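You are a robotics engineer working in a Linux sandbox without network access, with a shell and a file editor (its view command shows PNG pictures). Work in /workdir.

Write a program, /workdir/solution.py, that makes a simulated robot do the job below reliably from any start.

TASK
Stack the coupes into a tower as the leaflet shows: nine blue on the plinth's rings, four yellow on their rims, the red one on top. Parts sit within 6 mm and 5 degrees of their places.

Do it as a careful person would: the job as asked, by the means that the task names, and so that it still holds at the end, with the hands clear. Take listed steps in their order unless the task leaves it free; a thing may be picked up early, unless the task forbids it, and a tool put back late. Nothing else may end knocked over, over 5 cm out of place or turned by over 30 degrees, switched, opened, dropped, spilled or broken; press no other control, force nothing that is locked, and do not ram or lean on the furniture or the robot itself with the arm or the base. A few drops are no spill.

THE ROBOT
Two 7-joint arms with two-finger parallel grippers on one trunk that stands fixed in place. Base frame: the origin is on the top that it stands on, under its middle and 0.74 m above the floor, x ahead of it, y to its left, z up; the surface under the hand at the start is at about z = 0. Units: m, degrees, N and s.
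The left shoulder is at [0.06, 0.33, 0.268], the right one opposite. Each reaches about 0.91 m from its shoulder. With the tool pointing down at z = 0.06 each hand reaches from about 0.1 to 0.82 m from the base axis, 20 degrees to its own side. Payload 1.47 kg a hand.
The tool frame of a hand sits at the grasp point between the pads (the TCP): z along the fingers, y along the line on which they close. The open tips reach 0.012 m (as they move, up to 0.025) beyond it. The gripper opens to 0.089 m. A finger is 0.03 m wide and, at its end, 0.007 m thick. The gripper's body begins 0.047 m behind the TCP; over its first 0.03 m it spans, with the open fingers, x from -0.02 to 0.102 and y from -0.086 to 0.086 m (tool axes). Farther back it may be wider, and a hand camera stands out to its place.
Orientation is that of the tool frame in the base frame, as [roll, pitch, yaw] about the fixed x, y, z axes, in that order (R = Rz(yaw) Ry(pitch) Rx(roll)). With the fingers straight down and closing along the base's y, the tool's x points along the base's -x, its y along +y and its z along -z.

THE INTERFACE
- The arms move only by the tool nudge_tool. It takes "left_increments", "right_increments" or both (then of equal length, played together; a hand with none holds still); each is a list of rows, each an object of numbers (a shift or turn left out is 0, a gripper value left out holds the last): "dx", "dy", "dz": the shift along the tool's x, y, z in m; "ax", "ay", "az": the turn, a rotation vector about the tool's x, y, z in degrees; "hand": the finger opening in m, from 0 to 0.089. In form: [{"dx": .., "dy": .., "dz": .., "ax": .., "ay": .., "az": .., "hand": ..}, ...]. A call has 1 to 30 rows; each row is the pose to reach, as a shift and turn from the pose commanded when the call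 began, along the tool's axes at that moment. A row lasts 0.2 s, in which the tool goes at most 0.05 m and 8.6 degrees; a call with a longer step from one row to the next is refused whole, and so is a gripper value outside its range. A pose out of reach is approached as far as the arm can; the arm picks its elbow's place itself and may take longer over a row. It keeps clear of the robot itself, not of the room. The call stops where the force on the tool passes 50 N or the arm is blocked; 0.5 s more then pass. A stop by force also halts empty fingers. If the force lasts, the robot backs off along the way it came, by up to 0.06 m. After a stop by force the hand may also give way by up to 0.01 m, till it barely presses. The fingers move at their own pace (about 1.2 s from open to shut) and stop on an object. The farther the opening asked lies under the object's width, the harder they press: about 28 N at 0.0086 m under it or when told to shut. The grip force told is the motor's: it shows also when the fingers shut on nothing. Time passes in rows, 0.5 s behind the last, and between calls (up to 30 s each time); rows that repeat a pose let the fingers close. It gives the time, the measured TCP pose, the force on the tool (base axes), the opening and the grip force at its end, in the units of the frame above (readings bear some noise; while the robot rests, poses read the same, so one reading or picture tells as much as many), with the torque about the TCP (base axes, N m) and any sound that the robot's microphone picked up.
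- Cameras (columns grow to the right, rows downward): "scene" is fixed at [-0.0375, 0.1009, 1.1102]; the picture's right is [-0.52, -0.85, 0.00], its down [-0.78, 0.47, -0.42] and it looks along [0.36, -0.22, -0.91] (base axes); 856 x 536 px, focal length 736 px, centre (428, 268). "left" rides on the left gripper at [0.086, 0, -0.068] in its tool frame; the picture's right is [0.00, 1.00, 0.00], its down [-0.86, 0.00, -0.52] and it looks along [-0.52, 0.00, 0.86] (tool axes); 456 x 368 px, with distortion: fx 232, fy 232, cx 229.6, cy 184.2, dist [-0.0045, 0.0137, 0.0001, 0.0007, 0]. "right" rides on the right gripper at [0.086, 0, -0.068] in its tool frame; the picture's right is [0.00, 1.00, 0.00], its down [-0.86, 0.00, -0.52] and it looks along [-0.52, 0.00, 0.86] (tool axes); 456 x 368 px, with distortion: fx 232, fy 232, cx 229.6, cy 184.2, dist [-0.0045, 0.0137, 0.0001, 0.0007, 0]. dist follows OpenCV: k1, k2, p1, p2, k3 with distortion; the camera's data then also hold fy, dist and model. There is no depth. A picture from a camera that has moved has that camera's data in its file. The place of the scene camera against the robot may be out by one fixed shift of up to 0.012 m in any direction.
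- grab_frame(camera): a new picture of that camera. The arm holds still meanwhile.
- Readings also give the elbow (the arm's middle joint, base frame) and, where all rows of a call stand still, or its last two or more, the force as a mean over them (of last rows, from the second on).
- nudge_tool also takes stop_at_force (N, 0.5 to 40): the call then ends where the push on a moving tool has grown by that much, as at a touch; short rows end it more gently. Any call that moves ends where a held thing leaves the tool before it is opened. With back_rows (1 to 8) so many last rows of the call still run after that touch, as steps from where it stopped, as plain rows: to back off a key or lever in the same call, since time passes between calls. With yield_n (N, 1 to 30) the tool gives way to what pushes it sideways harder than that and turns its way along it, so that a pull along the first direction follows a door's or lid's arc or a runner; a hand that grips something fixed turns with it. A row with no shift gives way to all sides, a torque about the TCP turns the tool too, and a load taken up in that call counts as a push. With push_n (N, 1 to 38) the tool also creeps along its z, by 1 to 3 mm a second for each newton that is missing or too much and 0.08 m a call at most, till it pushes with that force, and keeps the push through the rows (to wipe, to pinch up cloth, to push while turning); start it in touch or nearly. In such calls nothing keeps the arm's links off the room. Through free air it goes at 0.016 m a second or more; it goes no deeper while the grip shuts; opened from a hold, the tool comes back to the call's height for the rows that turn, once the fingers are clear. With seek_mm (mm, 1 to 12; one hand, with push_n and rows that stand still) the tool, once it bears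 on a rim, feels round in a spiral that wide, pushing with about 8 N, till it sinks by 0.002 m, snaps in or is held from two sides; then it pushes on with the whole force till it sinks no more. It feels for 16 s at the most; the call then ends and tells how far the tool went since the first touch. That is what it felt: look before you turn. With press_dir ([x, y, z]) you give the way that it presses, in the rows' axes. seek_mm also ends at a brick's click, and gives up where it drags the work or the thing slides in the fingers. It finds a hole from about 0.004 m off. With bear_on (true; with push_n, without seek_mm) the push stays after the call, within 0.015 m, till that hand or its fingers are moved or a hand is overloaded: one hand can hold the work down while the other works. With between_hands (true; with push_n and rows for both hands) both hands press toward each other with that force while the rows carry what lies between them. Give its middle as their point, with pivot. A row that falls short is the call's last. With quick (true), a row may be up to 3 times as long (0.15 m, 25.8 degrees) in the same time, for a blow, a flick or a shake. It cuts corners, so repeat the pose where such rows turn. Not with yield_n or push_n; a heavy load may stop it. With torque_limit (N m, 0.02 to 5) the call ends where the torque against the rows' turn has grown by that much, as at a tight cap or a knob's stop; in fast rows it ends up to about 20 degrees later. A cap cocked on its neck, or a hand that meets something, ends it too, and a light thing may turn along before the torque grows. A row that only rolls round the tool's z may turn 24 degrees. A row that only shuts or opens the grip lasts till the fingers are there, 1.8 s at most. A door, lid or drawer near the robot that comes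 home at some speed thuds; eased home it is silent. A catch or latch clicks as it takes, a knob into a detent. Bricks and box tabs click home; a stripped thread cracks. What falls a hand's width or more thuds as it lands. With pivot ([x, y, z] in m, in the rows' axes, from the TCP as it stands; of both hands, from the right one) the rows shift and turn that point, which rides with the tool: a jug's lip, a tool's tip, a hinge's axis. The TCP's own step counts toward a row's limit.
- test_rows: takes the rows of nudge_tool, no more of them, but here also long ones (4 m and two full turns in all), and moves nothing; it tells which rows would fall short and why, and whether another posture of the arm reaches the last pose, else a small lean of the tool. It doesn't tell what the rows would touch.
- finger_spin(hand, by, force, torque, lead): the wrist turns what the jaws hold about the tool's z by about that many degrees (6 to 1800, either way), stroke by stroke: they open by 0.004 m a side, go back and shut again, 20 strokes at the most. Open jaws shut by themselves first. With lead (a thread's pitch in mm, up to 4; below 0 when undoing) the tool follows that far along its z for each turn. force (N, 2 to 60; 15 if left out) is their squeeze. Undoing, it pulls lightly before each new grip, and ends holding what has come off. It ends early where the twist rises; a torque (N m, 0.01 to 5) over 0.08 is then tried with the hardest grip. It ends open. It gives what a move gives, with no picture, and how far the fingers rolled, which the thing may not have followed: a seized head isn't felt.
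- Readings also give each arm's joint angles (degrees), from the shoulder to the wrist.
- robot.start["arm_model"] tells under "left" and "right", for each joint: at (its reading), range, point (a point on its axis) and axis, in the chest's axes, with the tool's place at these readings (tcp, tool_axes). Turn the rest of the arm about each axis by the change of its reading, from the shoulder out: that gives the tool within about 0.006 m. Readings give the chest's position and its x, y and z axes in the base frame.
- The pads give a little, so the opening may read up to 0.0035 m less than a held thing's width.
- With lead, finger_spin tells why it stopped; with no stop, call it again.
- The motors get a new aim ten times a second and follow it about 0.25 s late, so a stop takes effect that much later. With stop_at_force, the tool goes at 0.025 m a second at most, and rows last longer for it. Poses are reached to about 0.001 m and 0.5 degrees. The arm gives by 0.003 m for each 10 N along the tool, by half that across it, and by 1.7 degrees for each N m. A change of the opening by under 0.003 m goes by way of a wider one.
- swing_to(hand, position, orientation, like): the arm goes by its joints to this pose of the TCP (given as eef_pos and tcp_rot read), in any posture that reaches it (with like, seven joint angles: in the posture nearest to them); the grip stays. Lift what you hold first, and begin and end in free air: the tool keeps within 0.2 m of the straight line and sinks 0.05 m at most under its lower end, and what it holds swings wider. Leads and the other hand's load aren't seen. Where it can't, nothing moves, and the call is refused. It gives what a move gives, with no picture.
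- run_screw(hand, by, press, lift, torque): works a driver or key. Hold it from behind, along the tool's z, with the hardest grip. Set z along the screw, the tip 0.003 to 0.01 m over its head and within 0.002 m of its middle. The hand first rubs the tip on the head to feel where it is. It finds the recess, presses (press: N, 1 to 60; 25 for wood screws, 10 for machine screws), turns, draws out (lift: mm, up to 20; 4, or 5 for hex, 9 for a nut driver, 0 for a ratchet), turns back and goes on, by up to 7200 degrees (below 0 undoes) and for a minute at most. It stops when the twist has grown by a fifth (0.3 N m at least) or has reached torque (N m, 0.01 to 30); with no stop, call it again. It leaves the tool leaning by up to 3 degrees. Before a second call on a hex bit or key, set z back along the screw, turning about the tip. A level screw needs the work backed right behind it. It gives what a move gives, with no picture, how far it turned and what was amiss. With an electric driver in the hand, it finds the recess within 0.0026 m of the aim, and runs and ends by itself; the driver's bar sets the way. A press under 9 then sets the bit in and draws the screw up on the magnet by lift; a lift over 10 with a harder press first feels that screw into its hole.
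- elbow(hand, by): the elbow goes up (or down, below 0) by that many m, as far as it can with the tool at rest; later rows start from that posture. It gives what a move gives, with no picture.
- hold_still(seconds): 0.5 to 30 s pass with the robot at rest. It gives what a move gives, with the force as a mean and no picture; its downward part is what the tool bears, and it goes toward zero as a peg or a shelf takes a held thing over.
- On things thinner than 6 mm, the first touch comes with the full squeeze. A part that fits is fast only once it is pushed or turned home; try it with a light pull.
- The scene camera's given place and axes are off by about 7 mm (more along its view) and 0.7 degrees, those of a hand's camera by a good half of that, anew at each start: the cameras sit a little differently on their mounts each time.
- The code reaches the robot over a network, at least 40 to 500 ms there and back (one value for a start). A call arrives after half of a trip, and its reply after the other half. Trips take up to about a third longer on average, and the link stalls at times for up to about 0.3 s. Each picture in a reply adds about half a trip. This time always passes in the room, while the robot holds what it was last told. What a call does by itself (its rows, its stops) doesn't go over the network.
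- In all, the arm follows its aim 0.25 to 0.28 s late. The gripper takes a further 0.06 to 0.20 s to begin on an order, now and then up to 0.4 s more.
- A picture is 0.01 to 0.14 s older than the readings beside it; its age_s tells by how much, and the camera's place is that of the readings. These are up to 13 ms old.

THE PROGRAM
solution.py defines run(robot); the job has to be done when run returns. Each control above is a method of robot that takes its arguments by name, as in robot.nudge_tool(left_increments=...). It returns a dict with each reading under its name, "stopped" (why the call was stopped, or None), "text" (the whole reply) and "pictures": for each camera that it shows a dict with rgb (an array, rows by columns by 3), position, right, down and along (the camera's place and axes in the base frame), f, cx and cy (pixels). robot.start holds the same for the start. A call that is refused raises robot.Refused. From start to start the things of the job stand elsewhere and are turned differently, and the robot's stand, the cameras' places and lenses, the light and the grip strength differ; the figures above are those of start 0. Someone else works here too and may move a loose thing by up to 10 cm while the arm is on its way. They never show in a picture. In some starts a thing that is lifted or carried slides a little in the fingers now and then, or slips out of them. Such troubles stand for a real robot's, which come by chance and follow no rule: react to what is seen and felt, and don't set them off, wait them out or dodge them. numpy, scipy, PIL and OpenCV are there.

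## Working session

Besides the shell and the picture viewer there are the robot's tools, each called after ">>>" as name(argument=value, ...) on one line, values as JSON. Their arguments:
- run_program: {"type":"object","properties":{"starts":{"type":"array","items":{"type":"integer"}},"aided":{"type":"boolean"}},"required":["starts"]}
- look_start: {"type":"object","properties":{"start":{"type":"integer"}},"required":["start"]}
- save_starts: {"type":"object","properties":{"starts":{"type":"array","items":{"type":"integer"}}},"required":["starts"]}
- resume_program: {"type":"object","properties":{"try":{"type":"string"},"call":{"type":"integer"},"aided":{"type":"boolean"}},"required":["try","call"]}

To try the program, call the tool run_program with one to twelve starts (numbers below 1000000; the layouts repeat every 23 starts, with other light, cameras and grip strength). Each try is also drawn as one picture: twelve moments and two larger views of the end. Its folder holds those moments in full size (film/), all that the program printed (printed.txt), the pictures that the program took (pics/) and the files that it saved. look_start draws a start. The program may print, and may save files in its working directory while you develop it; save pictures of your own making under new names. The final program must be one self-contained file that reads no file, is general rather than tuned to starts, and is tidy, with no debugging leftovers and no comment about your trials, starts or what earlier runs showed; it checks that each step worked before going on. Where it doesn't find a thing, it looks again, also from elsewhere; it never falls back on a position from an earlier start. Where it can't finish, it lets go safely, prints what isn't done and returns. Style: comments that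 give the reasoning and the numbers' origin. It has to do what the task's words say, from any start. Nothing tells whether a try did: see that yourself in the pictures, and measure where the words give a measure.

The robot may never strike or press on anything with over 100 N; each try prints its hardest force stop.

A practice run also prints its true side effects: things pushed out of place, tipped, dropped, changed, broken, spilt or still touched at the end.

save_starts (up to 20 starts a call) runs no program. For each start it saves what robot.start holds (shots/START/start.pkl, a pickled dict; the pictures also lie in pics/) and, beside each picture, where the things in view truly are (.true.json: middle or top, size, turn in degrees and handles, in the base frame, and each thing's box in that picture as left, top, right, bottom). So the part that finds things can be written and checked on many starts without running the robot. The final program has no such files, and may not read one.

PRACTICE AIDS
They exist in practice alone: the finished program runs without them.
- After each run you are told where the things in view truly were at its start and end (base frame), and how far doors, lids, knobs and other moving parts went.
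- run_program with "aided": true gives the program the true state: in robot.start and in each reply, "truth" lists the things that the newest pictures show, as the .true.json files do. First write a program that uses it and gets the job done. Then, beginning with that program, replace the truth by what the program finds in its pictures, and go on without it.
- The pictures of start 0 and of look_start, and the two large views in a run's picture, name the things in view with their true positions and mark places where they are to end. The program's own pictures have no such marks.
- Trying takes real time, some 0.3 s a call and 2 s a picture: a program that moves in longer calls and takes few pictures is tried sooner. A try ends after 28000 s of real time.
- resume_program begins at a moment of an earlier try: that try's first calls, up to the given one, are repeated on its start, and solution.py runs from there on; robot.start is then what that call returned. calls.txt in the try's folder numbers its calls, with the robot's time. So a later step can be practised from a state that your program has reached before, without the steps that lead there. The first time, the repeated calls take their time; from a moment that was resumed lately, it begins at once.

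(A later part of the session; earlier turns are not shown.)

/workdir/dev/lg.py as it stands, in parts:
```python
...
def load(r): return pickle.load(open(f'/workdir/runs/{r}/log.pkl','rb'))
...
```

```bash
cd /workdir/dev; cat mock.py; cat all.sh; cat lg.py; cat c.py; cat /tmp/t_edge.py
```

```text
"""Kinematic stand-in for the robot, to test the planner's logic offline."""
import sys, copy, types, time, os
sys.dont_write_bytecode = True
sys.path.insert(0, os.environ.get('SOL', '/workdir'))
os.environ.setdefault('OMP_NUM_THREADS','1'); os.environ.setdefault('OPENBLAS_NUM_THREADS','1')
import numpy as np, cv2
cv2.setNumThreads(1)
import c as C
import solution as S
from scipy.spatial.transform import Rotation as Rot
COL = {'blue': (0.12, 0.30, 0.66), 'yellow': (0.80, 0.56, 0.10), 'red': (0.70, 0.10, 0.14)}
CAM = np.array([[0, 1, 0], [-0.857, 0, -0.515], [-0.515, 0, 0.857]])

def layout(L):
    th = []
    for k in (L, L + 23, L + 46):
        if k < 63:
            for t in C.truth(k):
                if not any(t['name'] == o['name'] and np.linalg.norm(np.subtract(t['centre'], o['centre'])) < 0.03 for o in th): th.append(t)
    return th

class Mock:
    class Refused(Exception): pass
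    def __init__(self, n, slips=(), moves=(), seed=0, jitter=0):
        self.rng = np.random.default_rng(seed + n)
        st = C.start(n); th = layout(n % 23)
        self.st = st; self.t = 0; self.events = []; self.carries = 0; self.slips = dict(slips); self.moves = set(moves); self.pics = 0; self.tests = 0; self.swings = 0
        pl = [t for t in th if 'plinth' in t['name']][0]; lf = [t for t in th if t['name'] == 'leaflet'][0]
        self.plinth = np.array([*pl['centre'][:2], (pl['yaw'] + 45) % 90 - 45]); self.mid = self.plinth[1]
        self.leaflet = np.array([lf['centre'][0] - 0.0985, lf['centre'][1], (lf['yaw'] + 45) % 90 - 45])
        self.coupes = [S.Coupe(t['name'].split()[0], (*t['centre'][:2], 0)) for t in th if t['name'].endswith('coupe')]
        for col, cnt in S.COUNTS.items():
            have = [k for k in self.coupes if k.colour == col]
            for k in have[cnt:]: self.coupes.remove(k)
            for _ in range(cnt - len(have)): self.coupes.append(S.Coupe(col, self.free_place(np.array([0.3, self.mid]), 0.45)))
        for _ in range(jitter):
            for k in list(self.coupes):
                self.coupes.remove(k); self.coupes.append(S.Coupe(k.colour, self.free_place(k.sole[:2], 0.1)))
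        self.start = st
        self.arms = {s: S.Arm(self, s) for s in ('left', 'right')}
        self.q = {s: a.angles for s, a in self.arms.items()}
        self.pose = {s: a.pose.copy() for s, a in self.arms.items()}
        self.gap = {s: 0.089 for s in self.arms}; self.held = {s: None for s in self.arms}; self.force = {s: 0 for s in self.arms}
        self.rays = {}; self.travel = 0
        self.start = dict(st, pictures={c: self.render(c) for c in ('scene', 'left', 'right')})
    def free_place(self, near, within):
        while True:
            p = near + self.rng.uniform(-within, within, 2)
            if (np.linalg.norm(p - near) < within and 0.02 < p[0] < self.leaflet[0] - 0.04 and abs(p[1] - self.mid) < 0.5
                and min(np.linalg.norm(p - b) for b in ((.06, .33), (.06, -.33), (0, 0))) > 0.105
                and np.abs(S.turned(p - self.plinth[:2], -self.plinth[2])).max() > 0.15
                and all(np.linalg.norm(k.along(0.04)[:2] - p) > 0.083 for k in self.coupes)): return np.append(p, 0)
    def render(self, cam):
        self.pics += 1
        p = {k: v for k, v in self.st['pictures'][cam].items() if k != 'rgb'}
        h, w = self.st['pictures'][cam]['rgb'].shape[:2]
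        if cam != 'scene':
            R = S.axes_of(self.pose[cam]); p['position'] = (self.pose[cam][:3] + R.apply([0.086, 0, -0.068])).tolist()
            p['right'], p['down'], p['along'] = R.apply(CAM / np.linalg.norm(CAM, axis=1, keepdims=True)).tolist()
        if cam not in self.rays:
            uv = np.stack(np.meshgrid(np.arange(w), np.arange(h)), -1).reshape(-1, 1, 2).astype(float)
            self.rays[cam] = S.at_height(cv2.undistortPoints(uv, C.K(p), C.D(p)).reshape(h, w, 2), 1).astype(np.float32)
        d = self.rays[cam] @ C.Rc(p).astype(np.float32); o = np.float32(p['position'])
        img = np.full((h, w, 3), 0.75, np.float32)
        t = (0.012 - o[2]) / np.minimum(d[..., 2], -1e-3); xy = S.turned(o[:2] + t[..., None] * d[..., :2] - self.plinth[:2], -self.plinth[2])
        on = np.abs(xy).max(-1) < 0.105
        rr = np.linalg.norm(xy[on] - np.clip(np.round(xy[on] / 0.062), -1, 1) * 0.062, axis=-1); px = t[on] / p['f']
        img[on] = 0.16 + np.clip((0.0008 - np.abs(rr - 0.0256)) / px + 0.5, 0, 1)[:, None] * np.float32((0.5, 0.45, 0.36))
        a = self.leaflet[2]; up = np.append(S.unit(a) * 0.5, 0.866); ac = np.append(S.unit(a + 90), 0); n = np.cross(up, ac); o0 = np.append(self.leaflet[:2], 0)
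        t = ((o0 - o) @ n) / (d @ n + 1e-9); P = o + t[..., None] * d - o0
        row = np.floor(15.5 - P @ up / 0.02).astype(int); col = np.floor(10.5 - P @ ac / 0.02).astype(int)
        on = (t > 0) & (row >= 0) & (row < 15) & (col >= 0) & (col < 21)
        img[on] = np.array([[0.2 + 0.3 * '#+.'.index(m) for m in r] for r in S.LEAFLET])[row[on], col[on], None]
        v = types.SimpleNamespace(position=o, axes=C.Rc(p), focal=np.array([p['f'], p.get('fy', p['f'])]), centre=np.array([p['cx'], p['cy']]), dist=C.D(p))
        def paint(part, colour, alpha):
            if ((part - o) @ v.axes[2]).min() < 0.01: return
            px = S.View.project(v, part); lo = np.clip(px.min(0).astype(int) - 2, 0, (w, h)); hi = np.clip(px.max(0).astype(int) + 3, 0, (w, h))
            if (hi - lo).min() < 2: return
            m = np.zeros(((hi[1] - lo[1]) * 4, (hi[0] - lo[0]) * 4), np.uint8)
            cv2.fillConvexPoly(m, cv2.convexHull(np.round(((px - lo + 0.5) * 4 - 0.5) * 4).astype(np.int32)), 255, shift=2)
            m = cv2.resize(m, tuple(hi - lo), interpolation=cv2.INTER_AREA)[..., None] / 255 * alpha
            sub = img[lo[1]:hi[1], lo[0]:hi[0]]; sub += m * (np.float32(colour) - sub)
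        for k in sorted(self.coupes, key=lambda k: -np.linalg.norm(k.along(0.05) - o)):
            bowl, foot, stem = k.parts(48)
            for part, al in ((foot, 0.9), (stem, 0.7), (bowl, 0.75)): paint(part, COL[k.colour], al)
        if cam != 'scene':
            for part in S.hand_corners(self.pose[cam], self.gap[cam])[:2]: paint(part, (0.08,) * 3, 1)
            img[int(0.85 * h):] = 0.1
        img = cv2.GaussianBlur(img, (0, 0), 0.6) + self.rng.normal(0, 0.004, img.shape).astype(np.float32)
        p['rgb'] = np.clip(img * 255, 0, 255).astype(np.uint8); p['age_s'] = 0.05
        if os.environ.get('PICS'): cv2.imwrite('/tmp/mock_%03d_%s.png' % (self.pics, cam), p['rgb'][..., ::-1])
        return p
    def reply(self, stopped=None):
        r = {'t': round(self.t, 1), 'stopped': stopped, 'text': stopped or '', 'pictures': {}}
        for s in self.arms:
            r.update({s + '_eef_pos': (self.pose[s][:3] + self.rng.normal(0, 0.0002, 3)).tolist(), s + '_tcp_rot': S.wrap(self.pose[s][3:]).tolist(), s + '_joint angles': self.q[s].tolist(),
                      s + '_finger_gap': self.gap[s], s + '_grip_force': self.force[s], s + '_wrist_force': [0, 0, 0]})
        return r
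    def grab_frame(self, camera): self.t += 0.15; return {'pictures': {camera: self.render(camera)}}
    def hold_still(self, seconds): self.t += seconds; return self.reply()
    def goals(self, side, rows):
        p0 = self.pose[side]; R0 = S.axes_of(p0); out = []; last = p0
        for r in rows:
            e = (R0 * Rot.from_rotvec([r.get(k, 0) for k in ('ax', 'ay', 'az')], degrees=True)).as_euler('xyz', degrees=True)
            last = np.append(p0[:3] + R0.apply([r.get(k, 0) for k in ('dx', 'dy', 'dz')]), last[3:] + S.wrap(e - last[3:])); out.append(last)
        return out
    def selfhit(self, side, q, pose):
        if q is None or self.arms[side].slack(q) < 0: return 'joint'
        o = 'left' if side == 'right' else 'right'; mine = self.arms[side].bulk(q); his = self.arms[o].bulk(self.q[o])
        if S.between(mine[S.SWINGING], his) < 0 or S.clearance(pose, his) < -0.003: return 'other arm'
        if S.between(mine[S.SWINGING], S.POLE) < 0 or S.clearance(pose, S.POLE) < -0.003: return 'pole'
        if S.between(mine[S.WRIST], mine[S.TRUNK]) < 0 or S.clearance(pose, mine[S.TRUNK]) < -0.003: return 'own trunk'
    def test_rows(self, **k):
        self.tests += 1; self.t += 0.5
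        side = 'left' if 'left_increments' in k else 'right'; rows = k[side + '_increments']; assert len(rows) <= 30
        q = self.q[side]; g = np.vstack([self.pose[side]] + self.goals(side, rows))
        if np.linalg.norm(np.diff(g[:, :3], axis=0), axis=1).sum() > 4: raise self.Refused('long')
        for pose in S.eased(g, 0.04):
            q = self.arms[side].solve(pose, q); why = self.selfhit(side, q, pose)
            if why: return {'text': 'would fall short: %s at %s' % (why, pose.round(2))}
        return {'text': 'every row is in reach'}
    def swing_to(self, hand, position, orientation, like):
        self.t += 1.5; self.swings += 1; self.q[hand] = self.arms[hand].solve(self.pose[hand], np.array(like)); return self.reply()
    def support(self, k):
        z = 0.012 if np.abs(S.turned(k.sole[:2] - self.plinth[:2], -self.plinth[2])).max() < 0.105 else 0
        return max([z] + [o.sole[2] + 0.078 for o in self.coupes if o is not k and o.tilt < 5 and np.linalg.norm(o.sole[:2] - k.sole[:2]) < 0.05 and o.sole[2] + 0.06 < k.sole[2]])
    def lay(self, k):
        """Put it on its side somewhere near."""
        self.coupes.remove(k); p = self.free_place(k.sole[:2], 0.2); self.coupes.append(k)
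        k.axes = Rot.from_euler('yz', [86.7, self.rng.uniform(-180, 180)], degrees=True); k.sole = p + (0, 0, 0.024) - 0.039 * k.axis * (1, 1, 0)
    def note(self, what):
        if what[:30] not in [e[:30] for e in self.events[-2:]]: self.events.append(what); print('  MOCK EVENT', what)
    def grip(self, side, want):
        pose = self.pose[side]; R = S.axes_of(pose); k = self.held[side]
        if k is not None and want > 0.056:
            self.held[side] = None; low = k.shell()[:, 2].min(); sup = self.support(k)
            if k.tilt < 15 and low - sup < 0.02: k.axes = Rot.identity(); k.sole[2] = sup
            else: self.note('dropped %.3f tilt %.0f' % (low - sup, k.tilt)); self.lay(k)
        if self.held[side] is None:
            self.gap[side] = want; self.force[side] = 0
            for k in self.coupes:
                loc = R.apply(k.along(0.068) - pose[:3], inverse=True)
                if want < 0.056 and abs(k.axis @ R.apply([0, 1, 0])) < 0.2 and abs(loc[0]) < 0.016 and abs(loc[1]) < 0.014 and -0.016 < loc[2] < 0.024:
                    k.sole = k.sole - R.apply([0, loc[1], 0]); self.held[side] = k; self.gap[side] = 0.0555; self.force[side] = 28; self.carries += 1; self.travel = 0
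                    self.slip_at = self.rng.uniform(0.05, 0.3)
    def nudge_tool(self, stop_at_force=None, **k):
        side = 'left' if 'left_increments' in k else 'right'; rows = k[side + '_increments']; assert 0 < len(rows) <= 30
        arm = self.arms[side]; self.t += 0.7; goals = self.goals(side, rows)
        for a, b in zip([self.pose[side]] + goals, goals):
            if np.linalg.norm(a[:3] - b[:3]) > 0.0501 or np.degrees((S.axes_of(a).inv() * S.axes_of(b)).magnitude()) > 8.61: raise self.Refused('long row')
        if self.carries in self.moves and self.held[side] is None and goals[-1][2] < 0.13 and not stop_at_force and len(rows) > 6:
            k = min(self.coupes, key=lambda k: np.linalg.norm(k.sole[:2] - goals[-1][:2]))
            if k.sole[2] < 0.005:
                self.moves.discard(self.carries); self.coupes.remove(k); k.sole = self.free_place(k.sole[:2], 0.1); self.coupes.append(k); print('  MOCK moved', k.colour, k.sole.round(3))
        for row, goal in zip(rows, goals):
            self.t += 0.2
            if 'hand' in row: self.grip(side, row['hand'])
            n = int(np.linalg.norm(goal[:3] - self.pose[side][:3]) / (0.001 if stop_at_force else 0.02)) + 1
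            for pose in np.linspace(self.pose[side], goal, n + 1)[1:]:
                q = arm.solve(pose, self.q[side]); why = self.selfhit(side, q, pose) if not stop_at_force else None
                if why: self.note('fell short: ' + why + str(pose.round(2))); return self.reply()
                h = self.held[side]; others = [o.shell() for o in self.coupes if o is not h and np.linalg.norm(o.sole - pose[:3]) < 0.3]
                pts = np.vstack(others + [S.leaflet_sheet(self.leaflet, 0.02)])
                hit = 'hand' if S.clearance(pose, pts, S.hand_boxes(self.gap[side])) <= 0 or S.hand_corners(pose, self.gap[side])[..., 2].min() < 0 else None
                if h is not None:
                    new = S.carried(h, self.pose[side], pose); low = new.shell()[:, 2].min() - 0.002
                    if low < self.support(h) - 0.0003 and pose[2] < self.pose[side][2] - 1e-4:
                        if not stop_at_force: self.note('held rams support')
                        return self.reply('touch')
                    if new.clearance(pts) <= 0 and np.linalg.norm(new.shell()[::3, None] - pts, axis=-1).min() < 0.002: hit = 'held'
                if hit:
                    self.note('%s hits something at %s guarded=%s' % (hit, pose.round(3), stop_at_force)); return self.reply('the force on the tool passed its limit')
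                b = arm.bulk(q)[S.SWINGING]; room = np.minimum(0.64 + b[:, 1] - self.mid - b[:, 3], np.maximum(0.64 - b[:, 1] + self.mid, self.leaflet[0] - 0.28 - b[:, 0]) - b[:, 3]).min()
                if S.between(b, pts) < 0: self.note('arm hits things %s' % side)
                if room < 0 and self.t > 12: self.note('wall %s %.3f' % (side, room))
                if h is not None:
                    h.sole, h.axes = new.sole, new.axes; self.travel += np.linalg.norm(pose[:3] - self.pose[side][:3])
                self.pose[side], self.q[side] = pose, q
                if h is not None and self.carries in self.slips and self.travel > self.slip_at:
                    kind = self.slips.pop(self.carries); print('  MOCK slip', kind, h.sole.round(3))
                    if kind == 'slide':
                        ax = h.axes.apply(S.axes_of(pose).apply([0, 1, 0]), inverse=True); m = h.moved([0, 0, -0.004, *(ax[:2] * self.rng.uniform(-10, 10))]); h.sole, h.axes = m.sole, m.axes
                    else:
                        self.held[side] = None; self.gap[side] = 0.04; self.force[side] = 0
                        if kind == 'lie': self.lay(h)
                        else:
                            self.coupes.remove(h); h.sole = self.free_place(h.sole[:2], 0.2); self.coupes.append(h); h.axes = Rot.identity()
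                            if kind == 'flip': h.axes = Rot.from_euler('x', 180, degrees=True); h.sole[2] = 0.078
                        return self.reply('what the hand held has left it')
        return self.reply()
    def verdict(self):
        slots = [(0, c, 'blue') for c in S.RINGS] + [(1, c / 2, 'yellow') for c in S.RINGS if c.all()] + [(2, np.zeros(2), 'red')]
        errs = [min(np.linalg.norm(k.sole - S.at_height(S.on_plinth(self.plinth, c), 0.012 + 0.078 * l)) + (k.tilt > 5) for k in self.coupes if k.colour == col) for l, c, col in slots]
        return '%s done=%d worst=%.1f carries=%d t=%d pics=%d tests=%d swings=%d events=%s' % ('OK ' if max(errs) < 0.006 and not self.events else 'BAD', sum(e < 0.006 for e in errs), max(errs) * 1000, self.carries, self.t, self.pics, self.tests, self.swings, self.events)

def one(n, **k):
    m = Mock(n, **k); t0 = time.time()
    S.Recorder.save = lambda self: None
    try: S.run(m)
    except Exception:
        import traceback; traceback.print_exc(file=sys.stdout); m.events.append('CRASH')
    print('RESULT', n, m.verdict(), 'cpu %d' % (time.time() - t0), flush=True)

if __name__ == '__main__':
    k = eval(os.environ.get('OPT', '{}'))
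    for n in sys.argv[1:]: one(int(n), **k)
#!/bin/bash
# usage: all.sh tag starts...
tag=$1; shift; mkdir -p /tmp/mock/$tag; cd /workdir/dev; cp ../solution.py /tmp/mock/$tag/solution.py
printf '%s\n' "$@" | SOL=/tmp/mock/$tag xargs -P 2 -I{} sh -c "timeout 500 python3 mock.py {} > /tmp/mock/$tag/{}.txt 2>&1"
for n in "$@"; do echo "$(tail -1 /tmp/mock/$tag/$n.txt | cut -c8-220 | sed 's/ pics.*swings/ sw/; s/events=\[\]//') no=$(grep -c '  no ' /tmp/mock/$tag/$n.txt) tr=$(grep -c TROUBLE /tmp/mock/$tag/$n.txt)"; done
import sys, pickle, numpy as np
np.set_printoptions(suppress=True, linewidth=200)
def load(r): return pickle.load(open(f'/workdir/runs/{r}/log.pkl','rb'))
if __name__=='__main__':
    L=load(sys.argv[1]); a,b=int(sys.argv[2]),int(sys.argv[3])
    for i,(n,k,r) in list(enumerate(L))[a:b+1]:
        s='left' if 'left_increments' in k or k.get('hand')=='left' or k.get('camera')=='left' else 'right'
        if n in('nudge_tool','swing_to'):
            print(i,n,s,len(k.get(s+'_increments',[])),'t',r.get('t'),np.round(r[s+'_eef_pos'],3),np.round(r[s+'_tcp_rot']),np.round(r[s+'_joint angles']),'gap',r[s+'_finger_gap'],'F',r[s+'_wrist_force'],(r['stopped'] or '')[:70])
        else: print(i,n,k.get('camera',''),r.get('text','')[:60] if n=='test_rows' else '')
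import pickle,glob,cv2,numpy as np,json
from scipy.optimize import least_squares
from scipy.spatial.transform import Rotation as Rot
def K(p): return np.array([[p['f'],0,p['cx']],[0,p.get('fy',p['f']),p['cy']],[0,0,1.]])
def D(p): return np.array(p.get('dist',np.zeros(5)),float)
def Rc(p): return np.array([p['right'],p['down'],p['along']],float)
def proj(p,X):
    q=(np.asarray(X,float)-p['position'])@Rc(p).T
    return cv2.projectPoints(q.reshape(-1,3),np.zeros(3),np.zeros(3),K(p),D(p))[0].reshape(-1,2)
def rays(p,uv):
    n=cv2.undistortPoints(np.asarray(uv,float).reshape(-1,1,2),K(p),D(p)).reshape(-1,2)
    return np.c_[n,np.ones(len(n))]@Rc(p)
def onplane(p,uv,z):
    d=rays(p,uv); return p['position']+d*((z-p['position'][2])/d[:,2])[:,None]
def start(s): return pickle.load(open(f'/workdir/shots/{s}/start.pkl','rb'))
def truth(s):
    th={}
    for c in ('scene','left','right'):
        for t in json.load(open(f'/workdir/shots/{s}/pics/000_{c}.true.json'))['things']:
            th[(t['name'],tuple(t['centre']))]=t
    return list(th.values())
def grid(ims,n):
    ims=list(ims)
    while len(ims)%n: ims.append(ims[0]*0)
    return np.vstack([np.hstack(ims[i:i+n]) for i in range(0,len(ims),n)])
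import sys, types
sys.dont_write_bytecode=True
sys.path.insert(0,'/workdir/dev'); sys.path.insert(0,'/workdir')
import numpy as np, cv2, c as C, solution as S
from scipy import ndimage
BALL=S.circles([(np.sqrt(1-z*z),z) for z in np.linspace(-1,1,7)],12)
def views_of(n):
    st=C.start(n); rob=types.SimpleNamespace(start=st); arms=[S.Arm(rob,s) for s in('left','right')]; out=[]
    for cam,p in st['pictures'].items():
        v=S.View(cam,p,S.white_of(p['rgb']),np.zeros(6))
        if cam!='scene': v.clear[int(0.82*len(v.clear)):]=0
        parts=[]
        for a in arms:
            parts+=[b[:3]+BALL*(b[3]+0.012) for b in a.bulk(a.angles)[:32 if a.side!=cam else 24]]+list(S.hand_corners(a.pose,0.089)[:7 if a.side!=cam else 2])
        out.append(v.without(parts))
    return out
def profile(v,side):
    xs=np.arange(-0.08,0.68,0.008); ys=np.arange(0.36,0.95,0.004)*side
    P=np.stack([*np.meshgrid(xs,ys,indexing='ij'),np.zeros((len(xs),len(ys)))],-1)
    px=v.project(P); g=np.log(v.sample(v.grey,px)+0.05); cl=v.sample(v.clear,px)>0.99
    step=g[:,:-3]-g[:,3:]; ok=cl[:,:-3]&cl[:,3:]
    step=ndimage.maximum_filter1d(step,3,axis=1)
    return np.abs(ys[:-3])+0.006,(np.clip(step/0.12,0,1)*ok).sum(0),ok.sum(0)
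if __name__=='__main__':
  for L in range(int(sys.argv[1]),23,2):
    th=C.truth(L); pl=[t for t in th if 'plinth' in t['name']][0]['centre']; lf=[t for t in th if t['name']=='leaflet'][0]['centre']
    cy=[t['centre'][1] for k in (L,L+23,L+46) if k<63 for t in C.truth(k) if t['name'].endswith('coupe')]
    line='%2d pl %.2f lf %.2f %.2f cy %.2f %.2f'%(L,pl[1],lf[0]-.0985,lf[1],max(cy),min(cy)); V={n:views_of(n) for n in (L,L+23,L+46) if n<63}
    for side in (1,-1):
        line+=' |'
        for n in V:
            pr=[profile(v,side) for v in V[n]]; y=pr[0][0]; s=sum(p[1] for p in pr)/(sum(p[2] for p in pr)+12)
            i=np.argmax(s>max(0.8*s.max(),0)); i=i+np.argmax(s[i:i+4]); line+=' %.3f(%.2f)'%(y[i],s[i])
    print(line)
```

```bash
cd /workdir; ls runs; ls runs/014_start128 | head; grep -n -v "held\|plinth\|  down" runs/014_start128/printed.txt | cut -c1-230 | tail -50
```

```text
002_start1
004_start0
007_start4
008_start4
009_start4
010_start4
011_start2
011_start3
011_start5
011_start6
012_start15
013_start15
014_start115
014_start116
014_start120
014_start121
014_start123
014_start126
014_start127
014_start128
014_start133
014_start134
014_start135
014_start136
calls.txt
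film
film.png
log.pkl
pics
printed.txt
solution.py
6:[25] cal right -100 0.22 112 [ 0.2327 -0.0785  2.6405]
7:[28] cal right 0 0.2 115 [ 0.232  -0.0759  2.5776]
8:[33] cal right 100 0.24 115 [ 0.23   -0.0798  2.6375]
9:[33]   new blue [ 0.376 -0.439  0.   ] scene 1.0
10:[33]   new blue [ 0.031 -0.152  0.   ] scene 0.94
11:[33]   new blue [0.155 0.153 0.   ] scene 0.9
12:[33]   new blue [ 0.259 -0.281  0.   ] scene 0.95
13:[33]   new blue [0.241 0.211 0.   ] scene 0.92
14:[33]   new blue [0.01  0.108 0.   ] scene 0.65
15:[33]   new blue [ 0.298 -0.499  0.   ] scene 0.73
16:[33]   new yellow [ 0.492 -0.299  0.   ] scene 0.98
17:[33]   new yellow [0.392 0.124 0.   ] scene 0.91
18:[33]   new yellow [ 0.358 -0.289  0.   ] scene 1.0
19:[33]   new yellow [0.416 0.28  0.   ] scene 0.64
20:[33]   new red [0.251 0.123 0.   ] scene 1.0
21:[33]   new blue [ 0.212 -0.393  0.   ] left 0.76
23:[34]   new blue [0.326 0.419 0.   ] scene 1.0
24:[34] missing [] 14
25:[34] front [ 1. -1.] [25.4 26.1 13.3 13.4] 
26: [[0.9 0.9 0.2 0.9 0.9 0.9 0.9 0.9 0.9 0.9 0.2 0.9 0.9 0.2]
27: [1.9 1.2 0.2 1.3 0.9 0.9 0.9 0.9 0.9 0.9 0.2 0.9 0.9 0.2]]
28:[34]   no leave right [ 0.212 -0.393  0.   ] 0 20 -> [ 0.38 -0.53  0.  ] 0 [ 0.047 -0.002  0.123  0.13 ] [  0.47  -0.59   0.35 180.    20.   -31.99]
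29:[34]   no leave right [ 0.212 -0.393  0.   ] 44 20 -> [ 0.38 -0.53  0.  ] 0 [ 0.047 -0.002  0.123  0.13 ] [  0.47  -0.59   0.35 180.    20.   -31.99]
30:[37]   new blue [ 0.21  -0.394  0.   ] right 0.99
31:[41] pick right blue [ 0.2097 -0.3942  0.    ] moved [-2.8 -1.6  0. ] 0.99 gap 0.0548 28.4 twist 44 pitch 20.0 swivels [None, None, None] [None, None, None]
35:[51] None: off by [-1.2 -1.5  0. ] mm 0.85 right 78.2 [ 0.38 -0.53  0.  ]
36:[54]   new blue [ 0.258 -0.282  0.   ] right 0.91
37:[61] pick right blue [ 0.2579 -0.2819  0.    ] moved [ 1.7 -0.6  0. ] 0.91 gap 0.055 27.8 twist 0 pitch 0.0 swivels [None, None, -25] [None, None, None]
39:[68]   hint [ 0.186 -0.036] ['blue']
40:[74]   stray fits [(np.float64(1.8), array([ 0.265, -0.012,  0.039]), 87), (np.float64(1.77), array([ 0.265, -0.011,  0.039]), 86), (np.float64(1.74), array([ 0.265, -0.012,  0.039]), 87), (np.float64(1.75), array([ 0.265, -0.0
41:[74]   stray blue [ 0.2449 -0.0167  0.0382] 87 15
42:[81] pick right blue [ 0.2073 -0.0278  0.0358] moved [ 0. -1.  0.] 1.0 gap 0.0548 28.1 twist -42 pitch 32.0 swivels [None, None, None] [None, None, None]
44:[87]   hint [0.354 0.032] ['blue']
45:[99]   stray fits [(np.float64(1.15), array([0.398, 0.075, 0.03 ]), 85)]
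46:[99]   stray blue [0.4142 0.0627 0.0281] 85 143
47:[102]   new yellow [0.394 0.124 0.   ] left 0.76
48:[104] pick left yellow [0.3942 0.1236 0.    ] moved [0.2 0.7 0. ] 0.76 gap 0.0557 27.9 twist -45 pitch 0.0 swivels [None, None, None] [None, None, None]
52:[114] None: off by [0.1 1.4 0. ] mm 0.96 left 178.4 [0.35 0.19 0.  ]
53:[114]   no leave left [0.445 0.039 0.025] 0 -32 -> [0.38 0.1  0.  ] -44 reach [  0.4   -0.05   0.21 180.    53.07 -80.69]
54:[117] TROUBLE no blue coupe is at [0.445 0.039 0.025] [  0.341   0.118   0.14  180.02  -31.96  -36.954]
55:[121]   hint [0.341 0.118] ['blue']
56:[127]   stray fits [(np.float64(1.35), array([0.362, 0.007, 0.026]), 87), (np.float64(1.33), array([0.362, 0.007, 0.026]), 87), (np.float64(1.17), array([0.361, 0.006, 0.026]), 85), (np.float64(1.31), array([0.362, 0.006, 0.026
57:[127]   stray blue [ 0.3815 -0.0015  0.0252] 87 157
58:[142] TROUBLE the fingers met something on their way down: stopped in row 27 (right hand): the force on the tool changed by as much as was asked; the commanded pose now lies on the row's line, as far along as the tool got [  0.
59:[144]   no leave right [ 0.416 -0.016  0.023] 107 20 -> [0.38 0.1  0.  ] 0 [ 0.003  0.279 -0.005  0.127] [  0.3   -0.01   0.21 180.   -67.12  53.35]
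60:[144]   no leave right [ 0.416 -0.016  0.023] 107 32 -> [0.38 0.1  0.  ] 0 [ 0.023  0.19  -0.001  0.142] [  0.3   -0.01   0.21 180.   -55.12  53.35]
61:[144]   no carry right [ 0.416 -0.016  0.023] 107 32 -> [0.38 0.1  0.  ] -90 [-0.     0.166  0.097  0.161] [  0.19   0.23   0.34 180.   -50.11 -26.17]
62:[144]   no carry right [ 0.416 -0.016  0.023] 107 32 -> [0.38 0.1  0.  ] 90 things [0.013 0.011 0.    0.003]
63:[144]   no carry right [ 0.416 -0.016  0.023] 107 32 -> [0.38 0.1  0.  ] 135 things [0.013 0.    0.    0.003]
64:[154] TROUBLE the fingers met something on their way down: stopped in row 29 (right hand): the force on the tool changed by as much as was asked; the commanded pose now lies on the row's line, as far along as the tool got [  0.
```

```bash
cd /workdir/dev; tail -12 ../runs/014_start128/printed.txt | cut -c1-330; python3 lg.py 014_start128 125 158; python3 - <<'E'
import lg
L=lg.load('014_start128')
for i in (86,87,90,93,96,99,117,121,124,127,139,140,141,142,143,151,152,153,154):
    r=L[i][2]
    for t in r.get('truth',[]) if isinstance(r.get('truth'),list) else []:
        if t['name']=='blue coupe' and abs(t['centre'][1]-0.03)<0.09 and t['centre'][0]>0.2: print(i,L[i][0],r.get('t'),t)
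print(L[142][2]['text'])
E
```

```text
[114]   no leave left [0.445 0.039 0.025] 0 -32 -> [0.38 0.1  0.  ] -44 reach [  0.4   -0.05   0.21 180.    53.07 -80.69]
[117] TROUBLE no blue coupe is at [0.445 0.039 0.025] [  0.341   0.118   0.14  180.02  -31.96  -36.954]
[121]   hint [0.341 0.118] ['blue']
[127]   stray fits [(np.float64(1.35), array([0.362, 0.007, 0.026]), 87), (np.float64(1.33), array([0.362, 0.007, 0.026]), 87), (np.float64(1.17), array([0.361, 0.006, 0.026]), 85), (np.float64(1.31), array([0.362, 0.006, 0.026]), 88), (np.float64(1.33), array([0.362, 0.007, 0.026]), 87)]
[127]   stray blue [ 0.3815 -0.0015  0.0252] 87 157
[142] TROUBLE the fingers met something on their way down: stopped in row 27 (right hand): the force on the tool changed by as much as was asked; the commanded pose now lies on the row's line, as far along as the tool got [  0.346   0.013   0.034 180.     19.7   156.9  ]
[144]   no leave right [ 0.416 -0.016  0.023] 107 20 -> [0.38 0.1  0.  ] 0 [ 0.003  0.279 -0.005  0.127] [  0.3   -0.01   0.21 180.   -67.12  53.35]
[144]   no leave right [ 0.416 -0.016  0.023] 107 32 -> [0.38 0.1  0.  ] 0 [ 0.023  0.19  -0.001  0.142] [  0.3   -0.01   0.21 180.   -55.12  53.35]
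[144]   no carry right [ 0.416 -0.016  0.023] 107 32 -> [0.38 0.1  0.  ] -90 [-0.     0.166  0.097  0.161] [  0.19   0.23   0.34 180.   -50.11 -26.17]
[144]   no carry right [ 0.416 -0.016  0.023] 107 32 -> [0.38 0.1  0.  ] 90 things [0.013 0.011 0.    0.003]
[144]   no carry right [ 0.416 -0.016  0.023] 107 32 -> [0.38 0.1  0.  ] 135 things [0.013 0.    0.    0.003]
[154] TROUBLE the fingers met something on their way down: stopped in row 29 (right hand): the force on the tool changed by as much as was asked; the commanded pose now lies on the row's line, as far along as the tool got [  0.353   0.009   0.036 179.7   -32.2   -23.1  ]
125 test_rows  every row is in reach
126 nudge_tool left 14 t 196.0 [0.42  0.135 0.271] [180.   0.  13.] [ 52. -14. -21. 123.  -5.  70.  46.] gap 0.0696 F [0.2, 0.5, -0.4] 
127 grab_frame left 
128 test_rows  every row is in reach
129 nudge_tool left 10 t 200.4 [0.354 0.381 0.358] [180.  -0.  10.] [ 40. -44. -32. 125. -21.  94.  25.] gap 0.0696 F [0.4, -0.7, -0.1] 
130 swing_to left 0 t 201.4 [0.355 0.382 0.36 ] [180.   0.  10.] [ 29. -39. -25. 125. -16.  91.  18.] gap 0.0696 F [0.2, 0.6, 0.6] 
131 swing_to right 0 t 203.2 [ 0.336 -0.562  0.36 ] [180.   0. -40.] [ -9. -25. -24. 117. -10.  86.  10.] gap 0.07 F [-0.6, -0.2, 0.1] 
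132 swing_to right 0 t 204.5 [ 0.336 -0.562  0.36 ] [180.   0. -40.] [-40. -22.  -0. 117.  -0.  85.   0.] gap 0.0697 F [0.6, 0.2, 0.0] 
133 test_rows  every row is in reach
134 nudge_tool right 28 t 210.8 [0.313 0.028 0.14 ] [180.  20. 157.] [ 18.   1.  44. 134. -28.  48. -75.] gap 0.0697 F [0.3, 0.3, 1.7] 
135 swing_to right 0 t 212.0 [0.312 0.028 0.139] [180.  20. 157.] [ 18.   1.  44. 134. -28.  48. -75.] gap 0.07 F [0.8, -1.0, -0.8] 
136 swing_to right 0 t 213.6 [0.312 0.028 0.139] [180.  20. 157.] [ 18.   1.  44. 134. -28.  48. -75.] gap 0.07 F [-1.2, 0.2, 0.7] 
137 grab_frame right 
138 swing_to right 0 t 215.1 [0.312 0.028 0.139] [180.  20. 157.] [ 18.   1.  44. 134. -28.  48. -75.] gap 0.07 F [-0.1, -0.4, -0.4] 
139 swing_to right 0 t 216.7 [0.312 0.028 0.139] [180.  20. 157.] [ 18.   1.  44. 134. -28.  48. -75.] gap 0.07 F [0.2, 0.1, 0.8] 
140 test_rows  every row is in reach
141 nudge_tool right 2 t 217.8 [0.311 0.028 0.14 ] [180.  20. 157.] [ 18.   1.  44. 134. -28.  48. -75.] gap 0.07 F [-0.3, -0.2, -0.3] 
142 nudge_tool right 27 t 223.8 [0.346 0.013 0.034] [-180.   20.  157.] [ 21.  19.  35. 133. -53.  39. -58.] gap 0.07 F [-1.7, -0.4, 1.3] stopped in row 27 (right hand): the force on the tool changed by as mu
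143 nudge_tool right 1 t 224.6 [0.346 0.014 0.035] [-180.   20.  157.] [ 21.  19.  35. 133. -53.  39. -58.] gap 0.07 F [-0.3, 0.3, 0.1] 
144 nudge_tool right 7 t 226.6 [0.312 0.029 0.138] [-180.   20.  157.] [ 19.   1.  44. 133. -28.  48. -74.] gap 0.0698 F [-0.3, 0.2, -0.6] 
145 swing_to right 0 t 229.7 [0.311 0.028 0.139] [180.  20. 157.] [ 19.   1.  44. 134. -28.  48. -74.] gap 0.07 F [0.7, -0.6, 0.0] 
146 swing_to right 0 t 231.2 [0.312 0.028 0.138] [180.  20. 157.] [ 19.   1.  44. 133. -28.  48. -74.] gap 0.07 F [-0.3, 0.5, 0.3] 
147 test_rows  every row is in reach
148 nudge_tool right 2 t 232.3 [0.312 0.028 0.14 ] [180.  20. 157.] [ 19.   1.  44. 133. -28.  48. -74.] gap 0.07 F [-0.5, -0.3, 0.0] 
149 nudge_tool right 30 t 238.8 [0.295 0.035 0.14 ] [180. -32. -23.] [-26. -26.  94. 134.  -8.  45.  97.] gap 0.0696 F [-0.6, 0.3, -0.7] 
150 grab_frame right 
151 swing_to right 0 t 240.7 [0.294 0.036 0.14 ] [-180.  -32.  -23.] [  9.   7.  63. 132. -46.  59. 125.] gap 0.0696 F [0.1, 0.2, -0.2] 
152 swing_to right 0 t 242.0 [0.294 0.036 0.14 ] [180. -32. -23.] [ 32.   4.  40. 132. -43.  57. 123.] gap 0.07 F [-0.6, 0.3, -0.6] 
153 swing_to right 0 t 243.5 [0.294 0.036 0.14 ] [180. -32. -23.] [ 55.   3.  16. 132. -41.  56. 122.] gap 0.07 F [-0.4, 0.6, -0.4] 
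154 nudge_tool right 29 t 250.1 [0.353 0.009 0.036] [180. -32. -23.] [ 51.  18.   9. 133. -58.  42. 132.] gap 0.07 F [-0.4, -0.6, 1.3] stopped in row 29 (right hand): the force on the tool changed by as mu
155 test_rows  every row is in reach
156 nudge_tool right 18 t 254.4 [ 0.334 -0.068  0.329] [-180.    0.    6.] [ 52. -20.  -7. 120.  -2.  79.  40.] gap 0.07 F [-0.1, 0.4, 0.5] 
157 grab_frame right 
158 test_rows  every row is in reach
86 hold_still 136.7 {'name': 'blue coupe', 'centre': [0.413, 0.061, 0.027], 'size': [0.056, 0.056, 0.078], 'yaw': 54.0, 'tilt': 86, 'foot_top_z': [-0.008, 0.061]}
87 grab_frame None {'name': 'blue coupe', 'centre': [0.413, 0.061, 0.027], 'size': [0.056, 0.056, 0.078], 'yaw': 54.0, 'tilt': 86, 'foot_top_z': [-0.008, 0.061]}
90 swing_to 142.5 {'name': 'blue coupe', 'centre': [0.413, 0.061, 0.027], 'size': [0.056, 0.056, 0.078], 'yaw': 54.0, 'tilt': 86, 'foot_top_z': [-0.008, 0.061]}
93 swing_to 146.9 {'name': 'blue coupe', 'centre': [0.413, 0.061, 0.027], 'size': [0.056, 0.056, 0.078], 'yaw': 54.0, 'tilt': 86, 'foot_top_z': [-0.008, 0.061]}
96 grab_frame None {'name': 'blue coupe', 'centre': [0.413, 0.061, 0.027], 'size': [0.056, 0.056, 0.078], 'yaw': 54.0, 'tilt': 86, 'foot_top_z': [-0.008, 0.061]}
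99 grab_frame None {'name': 'blue coupe', 'centre': [0.413, 0.061, 0.027], 'size': [0.056, 0.056, 0.078], 'yaw': 54.0, 'tilt': 86, 'foot_top_z': [-0.008, 0.061]}
117 grab_frame None {'name': 'blue coupe', 'centre': [0.38, -0.002, 0.027], 'size': [0.056, 0.056, 0.078], 'yaw': -112.0, 'tilt': 86, 'foot_top_z': [-0.012, 0.065]}
121 grab_frame None {'name': 'blue coupe', 'centre': [0.38, -0.002, 0.027], 'size': [0.056, 0.056, 0.078], 'yaw': -112.0, 'tilt': 86, 'foot_top_z': [-0.012, 0.065]}
124 grab_frame None {'name': 'blue coupe', 'centre': [0.38, -0.002, 0.027], 'size': [0.056, 0.056, 0.078], 'yaw': -112.0, 'tilt': 86, 'foot_top_z': [-0.012, 0.065]}
127 grab_frame None {'name': 'blue coupe', 'centre': [0.38, -0.002, 0.027], 'size': [0.056, 0.056, 0.078], 'yaw': -112.0, 'tilt': 86, 'foot_top_z': [-0.012, 0.065]}
139 swing_to 216.7 {'name': 'blue coupe', 'centre': [0.38, -0.002, 0.027], 'size': [0.056, 0.056, 0.078], 'yaw': -112.0, 'tilt': 86, 'foot_top_z': [-0.012, 0.065]}
140 test_rows None {'name': 'blue coupe', 'centre': [0.38, -0.002, 0.027], 'size': [0.056, 0.056, 0.078], 'yaw': -112.0, 'tilt': 86, 'foot_top_z': [-0.012, 0.065]}
141 nudge_tool 217.8 {'name': 'blue coupe', 'centre': [0.38, -0.002, 0.027], 'size': [0.056, 0.056, 0.078], 'yaw': -112.0, 'tilt': 86, 'foot_top_z': [-0.012, 0.065]}
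142 nudge_tool 223.8 {'name': 'blue coupe', 'centre': [0.38, -0.002, 0.027], 'size': [0.056, 0.056, 0.078], 'yaw': -112.0, 'tilt': 86, 'foot_top_z': [-0.012, 0.065]}
143 nudge_tool 224.6 {'name': 'blue coupe', 'centre': [0.38, -0.002, 0.027], 'size': [0.056, 0.056, 0.078], 'yaw': -112.0, 'tilt': 86, 'foot_top_z': [-0.012, 0.065]}
151 swing_to 240.7 {'name': 'blue coupe', 'centre': [0.38, -0.002, 0.027], 'size': [0.056, 0.056, 0.078], 'yaw': -112.0, 'tilt': 86, 'foot_top_z': [-0.012, 0.065]}
152 swing_to 242.0 {'name': 'blue coupe', 'centre': [0.38, -0.002, 0.027], 'size': [0.056, 0.056, 0.078], 'yaw': -112.0, 'tilt': 86, 'foot_top_z': [-0.012, 0.065]}
153 swing_to 243.5 {'name': 'blue coupe', 'centre': [0.38, -0.002, 0.027], 'size': [0.056, 0.056, 0.078], 'yaw': -112.0, 'tilt': 86, 'foot_top_z': [-0.012, 0.065]}
154 nudge_tool 250.1 {'name': 'blue coupe', 'centre': [0.38, -0.002, 0.027], 'size': [0.056, 0.056, 0.078], 'yaw': -112.0, 'tilt': 86, 'foot_top_z': [-0.012, 0.065]}
t: 223.8
left_eef_pos: [0.3554, 0.3821, 0.3598]
left_tcp_rot: [179.7, 0.0, 9.7]
left_wrist_force: [-1.0, 0.4, 0.1]
left_wrist_torque: [0.04, 0.0, 0.04]
left_finger_gap: 0.0696
left_grip_force: 0.0
left_joint angles: [28.6, -39.4, -25.4, 125.3, -15.5, 91.1, 17.9]
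left_elbow: [-0.0573, 0.42, 0.524]
right_eef_pos: [0.3464, 0.0131, 0.0345]
right_tcp_rot: [-180.0, 19.7, 156.9]
right_wrist_force: [-1.7, -0.4, 1.3]
right_wrist_torque: [-0.05, 0.02, -0.06]
right_finger_gap: 0.07
right_grip_force: 0.9
right_joint angles: [20.7, 19.3, 35.2, 133.3, -53.0, 39.0, -58.3]
right_elbow: [0.1777, -0.2527, 0.5304]
right joints allow a turn about the tool's z of: [240.0, -120.0]
chest position: [0.0, -0.0001, 0.2681]
chest axes: [[1.0, 0.0, 0.0], [0.0, 1.0, 0.0], [0.0, 0.0, 1.0]]
stopped in row 27 (right hand): the force on the tool changed by as much as was asked; the commanded pose now lies on the row's line, as far along as the tool got
```

```bash
cd /workdir/dev; grep -n "TROUBLE\|stray \|pick \|off by\|gone" ../runs/014_start126/printed.txt | cut -c1-200 | head -60; grep -n "TROUBLE" -B3 -A3 ../runs/014_start115/printed.txt | cut -c1-260;  grep -n "TROUBLE" ../runs/014_start12[138]/printed.txt | cut -c1-200
```

```text
33:[58] pick right blue [ 0.1857 -0.4023  0.    ] moved [-1.5  1.8  0. ] 0.94 gap 0.0548 25.9 twist -15 pitch 20.0 swivels [None, None, None] [None, None, None]
37:[68] None: off by [-0.5 -1.3  0. ] mm 0.84 right 116.6 [ 0.41 -0.35  0.  ]
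39:[78] pick right blue [ 0.1183 -0.2301  0.    ] moved [ 2.6 -1.8  0. ] 1.0 gap 0.0542 25.9 twist 16 pitch 20.0 swivels [None, None, -50] [None, 0, None]
43:[92] None: off by [ 1.5 -1.   0. ] mm 0.91 right 157.6 [0.2  0.01 0.  ]
45:[101] pick right blue [ 0.4085 -0.3499  0.    ] moved [-1.   1.4  0. ] 0.89 gap 0.0551 25.8 twist -60 pitch 0.0 swivels [None, None, None] [None, None, None]
50:[112] blue at [-1.0, 1.0]: off by [-1.1  0.7 -0. ] mm 0.8 right 194.3 [ 0.2311 -0.0917  0.012 ]
52:[119] pick right blue [0.1998 0.0081 0.    ] moved [-1.7 -0.9  0. ] 0.87 gap 0.0555 26.1 twist -104 pitch 0.0 swivels [None, None, None] [None, None, None]
57:[130] blue at [0.0, 1.0]: off by [-0.1  0.7 -0. ] mm 0.91 right 222.7 [ 0.293  -0.0885  0.012 ]
59:[137] pick right blue [ 0.3004 -0.4219  0.    ] moved [-0.   1.1  0. ] 0.91 gap 0.0539 25.9 twist -89 pitch 0.0 swivels [None, None, None] [None, None, None]
66:[152] blue at [1.0, 1.0]: off by [-0.6  0.5 -0. ] mm 0.91 right 258.6 [ 0.3549 -0.0854  0.012 ]
68:[159] pick right blue [ 0.2754 -0.5428  0.    ] moved [-1. -1.  0.] 0.94 gap 0.0557 26.1 twist -89 pitch 0.0 swivels [None, None, None] [None, None, None]
73:[170] blue at [-1.0, 0.0]: off by [ 0.2  0.4 -0. ] mm 0.89 right 290.3 [ 0.2343 -0.1536  0.012 ]
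75:[175] pick right blue [ 0.3858 -0.5891  0.    ] moved [-0.8 -0.7  0. ] 0.92 gap 0.0543 26.4 twist -89 pitch 0.0 swivels [None, None, None] [None, None, None]
76:[178] TROUBLE the coupe met something on its way down: stopped in row 1 (right hand): the held thing left the tool; the commanded pose is now the measured one [  0.314  -0.166   0.187 180.1    -0.2
78:[188]   stray fits [(np.float64(2.14), array([ 0.309, -0.157,  0.073]), 1), (np.float64(2.13), array([ 0.309, -0.157,  0.073]), 1), (np.float64(2.17), array([ 0.309, -0.157,  0.073]), 1)]
79:[188]   stray blue [ 0.3087 -0.1573  0.051 ] 0 0
80:[195] pick right blue [ 0.3074 -0.1575  0.012 ] moved [-1.3 -0.2 -0. ] 0.72 gap 0.0551 26.2 twist -76 pitch 0.0 swivels [None, None, None] [None, None, None]
87:[210] blue at [0.0, 0.0]: off by [-0.4  0.9 -0. ] mm 0.75 right 360.3 [ 0.2962 -0.1505  0.012 ]
89:[215] pick right blue [0.2926 0.076  0.    ] moved [ 0.5 -0.5  0. ] 0.89 gap 0.0538 26.0 twist -74 pitch 0.0 swivels [None, None, None] [None, None, None]
90:[217] TROUBLE the right arm stopped: stopped in row 13 (right hand): the held thing left the tool; the commanded pose is now the measured one [  0.454  -0.042   0.188 180.1    -0.2   -35.9  ]
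92:[227]   stray fits [(np.float64(3.24), array([0.248, 0.052, 0.026]), 88), (np.float64(3.32), array([0.248, 0.052, 0.026]), 88), (np.float64(3.27), array([0.248, 0.052, 0.026]), 88), (np.float64(3.2
93:[227]   stray blue [0.2688 0.0491 0.0252] 88 172
95:[236] pick left yellow [0.4546 0.043  0.    ] moved [-0.5 -0.3  0. ] 0.91 gap 0.0554 25.7 twist 0 pitch 0.0 swivels [None, None, None] [None, None, None]
99:[246] None: off by [-1.2  1.2  0. ] mm 0.7 left 428.2 [0.38 0.25 0.  ]
101:[253] pick left yellow [0.4147 0.1615 0.    ] moved [ 1.2 -0.6  0. ] 0.92 gap 0.0547 25.7 twist 0 pitch 0.0 swivels [None, None, None] [None, None, None]
105:[263] None: off by [-0.8  0.4  0. ] mm 0.9 left 456.2 [0.44 0.16 0.  ]
107:[270] pick left blue [0.1472 0.1024 0.    ] moved [ 1.4 -0.2  0. ] 0.97 gap 0.0556 26.2 twist 0 pitch 0.0 swivels [None, None, None] [None, None, None]
115:[288] blue at [1.0, 0.0]: off by [-0.4 -0.5 -0. ] mm 0.83 left 496.8 [ 0.3581 -0.1473  0.012 ]
121:[295] pick left blue [0.3111 0.0431 0.0236] moved [ 3.8 -0.3  0. ] 0.91 gap 0.0556 26.3 twist -132 pitch 32.0 swivels [None, None, None] [0, 25, None]
125:[310] None: off by [ 0.5 -0.3  0. ] mm 1.0 left 545.6 [0.26 0.04 0.  ]
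127:[315] pick left blue [0.2599 0.0397 0.    ] moved [-0.6  0.1  0. ] 0.95 gap 0.0557 26.2 twist -89 pitch 0.0 swivels [None, None, None] [None, None, None]
134:[330] blue at [-1.0, -1.0]: off by [ 0.1 -0.3 -0. ] mm 0.84 left 581.3 [ 0.2375 -0.2156  0.012 ]
136:[340] pick left blue [0.2835 0.2144 0.    ] moved [-2.1 -1.5  0. ] 0.97 gap 0.0552 25.4 twist 30 pitch 0.0 swivels [None, None, None] [None, None, None]
144:[358] blue at [0.0, -1.0]: off by [-0.3 -0.6 -0. ] mm 0.78 left 625.8 [ 0.2994 -0.2124  0.012 ]
146:[363] pick left blue [0.5336 0.2137 0.    ] moved [-0.2 -0.3  0. ] 0.96 gap 0.0557 26.0 twist 15 pitch 0.0 swivels [None, None, None] [None, None, None]
147:[365] TROUBLE the left arm stopped: stopped in row 20 (left hand): the held thing left the tool; the commanded pose is now the measured one [  0.411  -0.232   0.188 179.4     0.1   -40.3  ]
150:[388]   stray fits [(np.float64(2.64), array([ 0.401, -0.018,  0.027]), 87), (np.float64(2.67), array([ 0.401, -0.018,  0.027]), 86), (np.float64(2.63), array([ 0.401, -0.018,  0.027]), 87), (np.f
151:[388]   stray blue [ 0.4068 -0.0385  0.0257] 86 106
194:[396] pick left blue [ 0.4187 -0.0763  0.0232] moved [ 0.9 -0.5  0. ] 0.81 gap 0.0556 25.9 twist -28 pitch -32.0 swivels [None, None, None] [None, None, None]
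198:[408] None: off by [1.7 0.5 0. ] mm 0.85 left 744.7 [0.41 0.04 0.  ]
200:[413] pick left blue [0.4117 0.0404 0.    ] moved [-0. -0.  0.] 0.97 gap 0.0556 25.7 twist -104 pitch 0.0 swivels [None, None, None] [None, None, None]
208:[431] blue at [1.0, -1.0]: off by [-1.1  0.2 -0. ] mm 0.81 left 784.8 [ 0.3613 -0.2092  0.012 ]
210:[438] pick left yellow [0.4396 0.1602 0.    ] moved [-0.2 -1.2  0. ] 0.83 gap 0.0556 26.1 twist 15 pitch 0.0 swivels [None, None, None] [None, None, None]
218:[456] yellow at [-0.5, 0.5]: off by [-1.7  0.9  0. ] mm 0.85 left 822.5 [ 0.2636 -0.1211  0.09  ]
221:[463] pick left yellow [0.3793 0.2506 0.    ] moved [-0.  -0.7  0. ] 0.83 gap 0.055 26.0 twist 15 pitch 0.0 swivels [None, None, None] [None, None, None]
229:[481] yellow at [0.5, 0.5]: off by [-0.2  1.6  0. ] mm 0.89 left 862.9 [ 0.3256 -0.1179  0.09  ]
231:[495] pick right yellow [ 0.3077 -0.319   0.    ] moved [-3.2  0.6  0. ] 0.89 gap 0.0538 25.7 twist -59 pitch 0.0 swivels [None, None, 0] [None, None, None]
236:[506] yellow at [-0.5, -0.5]: off by [-0.1  1.   0. ] mm 0.8 right 900.4 [ 0.2668 -0.183   0.09  ]
238:[513] pick right yellow [ 0.4042 -0.439   0.    ] moved [-2.4  0.3  0. ] 0.92 gap 0.0546 26.0 twist -74 pitch 0.0 swivels [None, None, None] [None, None, None]
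243:[524] yellow at [0.5, -0.5]: off by [-0.2  0.   0. ] mm 0.79 right 926.2 [ 0.3287 -0.1798  0.09  ]
245:[531] pick right red [ 0.4567 -0.1468  0.    ] moved [-1.9 -1.   0. ] 0.91 gap 0.0558 26.2 twist -59 pitch 0.0 swivels [None, None, None] [None, None, None]
250:[542] red at [0.0, 0.0]: off by [-1.2 -0.2  0. ] mm 0.91 right 951.6 [ 0.2962 -0.1505  0.168 ]
28-[42]   gone yellow [ 0.113 -0.11   0.   ]
29-[42]   new blue [ 0.08  -0.202  0.   ] right 0.94
30-[47] pick right blue [ 0.0801 -0.2024  0.    ] moved [ 1.2 -3.4  0. ] 0.94 gap 0.0556 28.0 twist 29 pitch 20.0 swivels [None, None, -25] [None, None, 0]
31:[52] TROUBLE the coupe met something on its way down: stopped in row 22 (right hand): the force on the tool changed by as much as was asked; the commanded pose now lies on the row's line, as far along as the tool got [  0.206  -0.108   0.096 180.1    19.8  
32-[54]   held [1.2 0.9 1.4] tilt 1.3 0.86 gap 0.0556
33-[58]   held [-0.8  0.4  0.2] tilt 1.9 0.87 gap 0.0551
34-[58]   plinth 82 [ 0.3 -0.7 -0.1]
../runs/014_start128/printed.txt:38:[64] TROUBLE the coupe met something on its way down: stopped in row 7 (right hand): the held thing left the tool; the commanded pose is now the measured one [  0.1
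../runs/014_start128/printed.txt:43:[83] TROUBLE the right arm stopped: stopped in row 10 (right hand): the held thing left the tool; the commanded pose is now the measured one [  0.354   0.032   0.18
../runs/014_start128/printed.txt:54:[117] TROUBLE no blue coupe is at [0.445 0.039 0.025] [  0.341   0.118   0.14  180.02  -31.96  -36.954]
../runs/014_start128/printed.txt:58:[142] TROUBLE the fingers met something on their way down: stopped in row 27 (right hand): the force on the tool changed by as much as was asked; the commanded pose
../runs/014_start128/printed.txt:64:[154] TROUBLE the fingers met something on their way down: stopped in row 29 (right hand): the force on the tool changed by as much as was asked; the commanded pose
```

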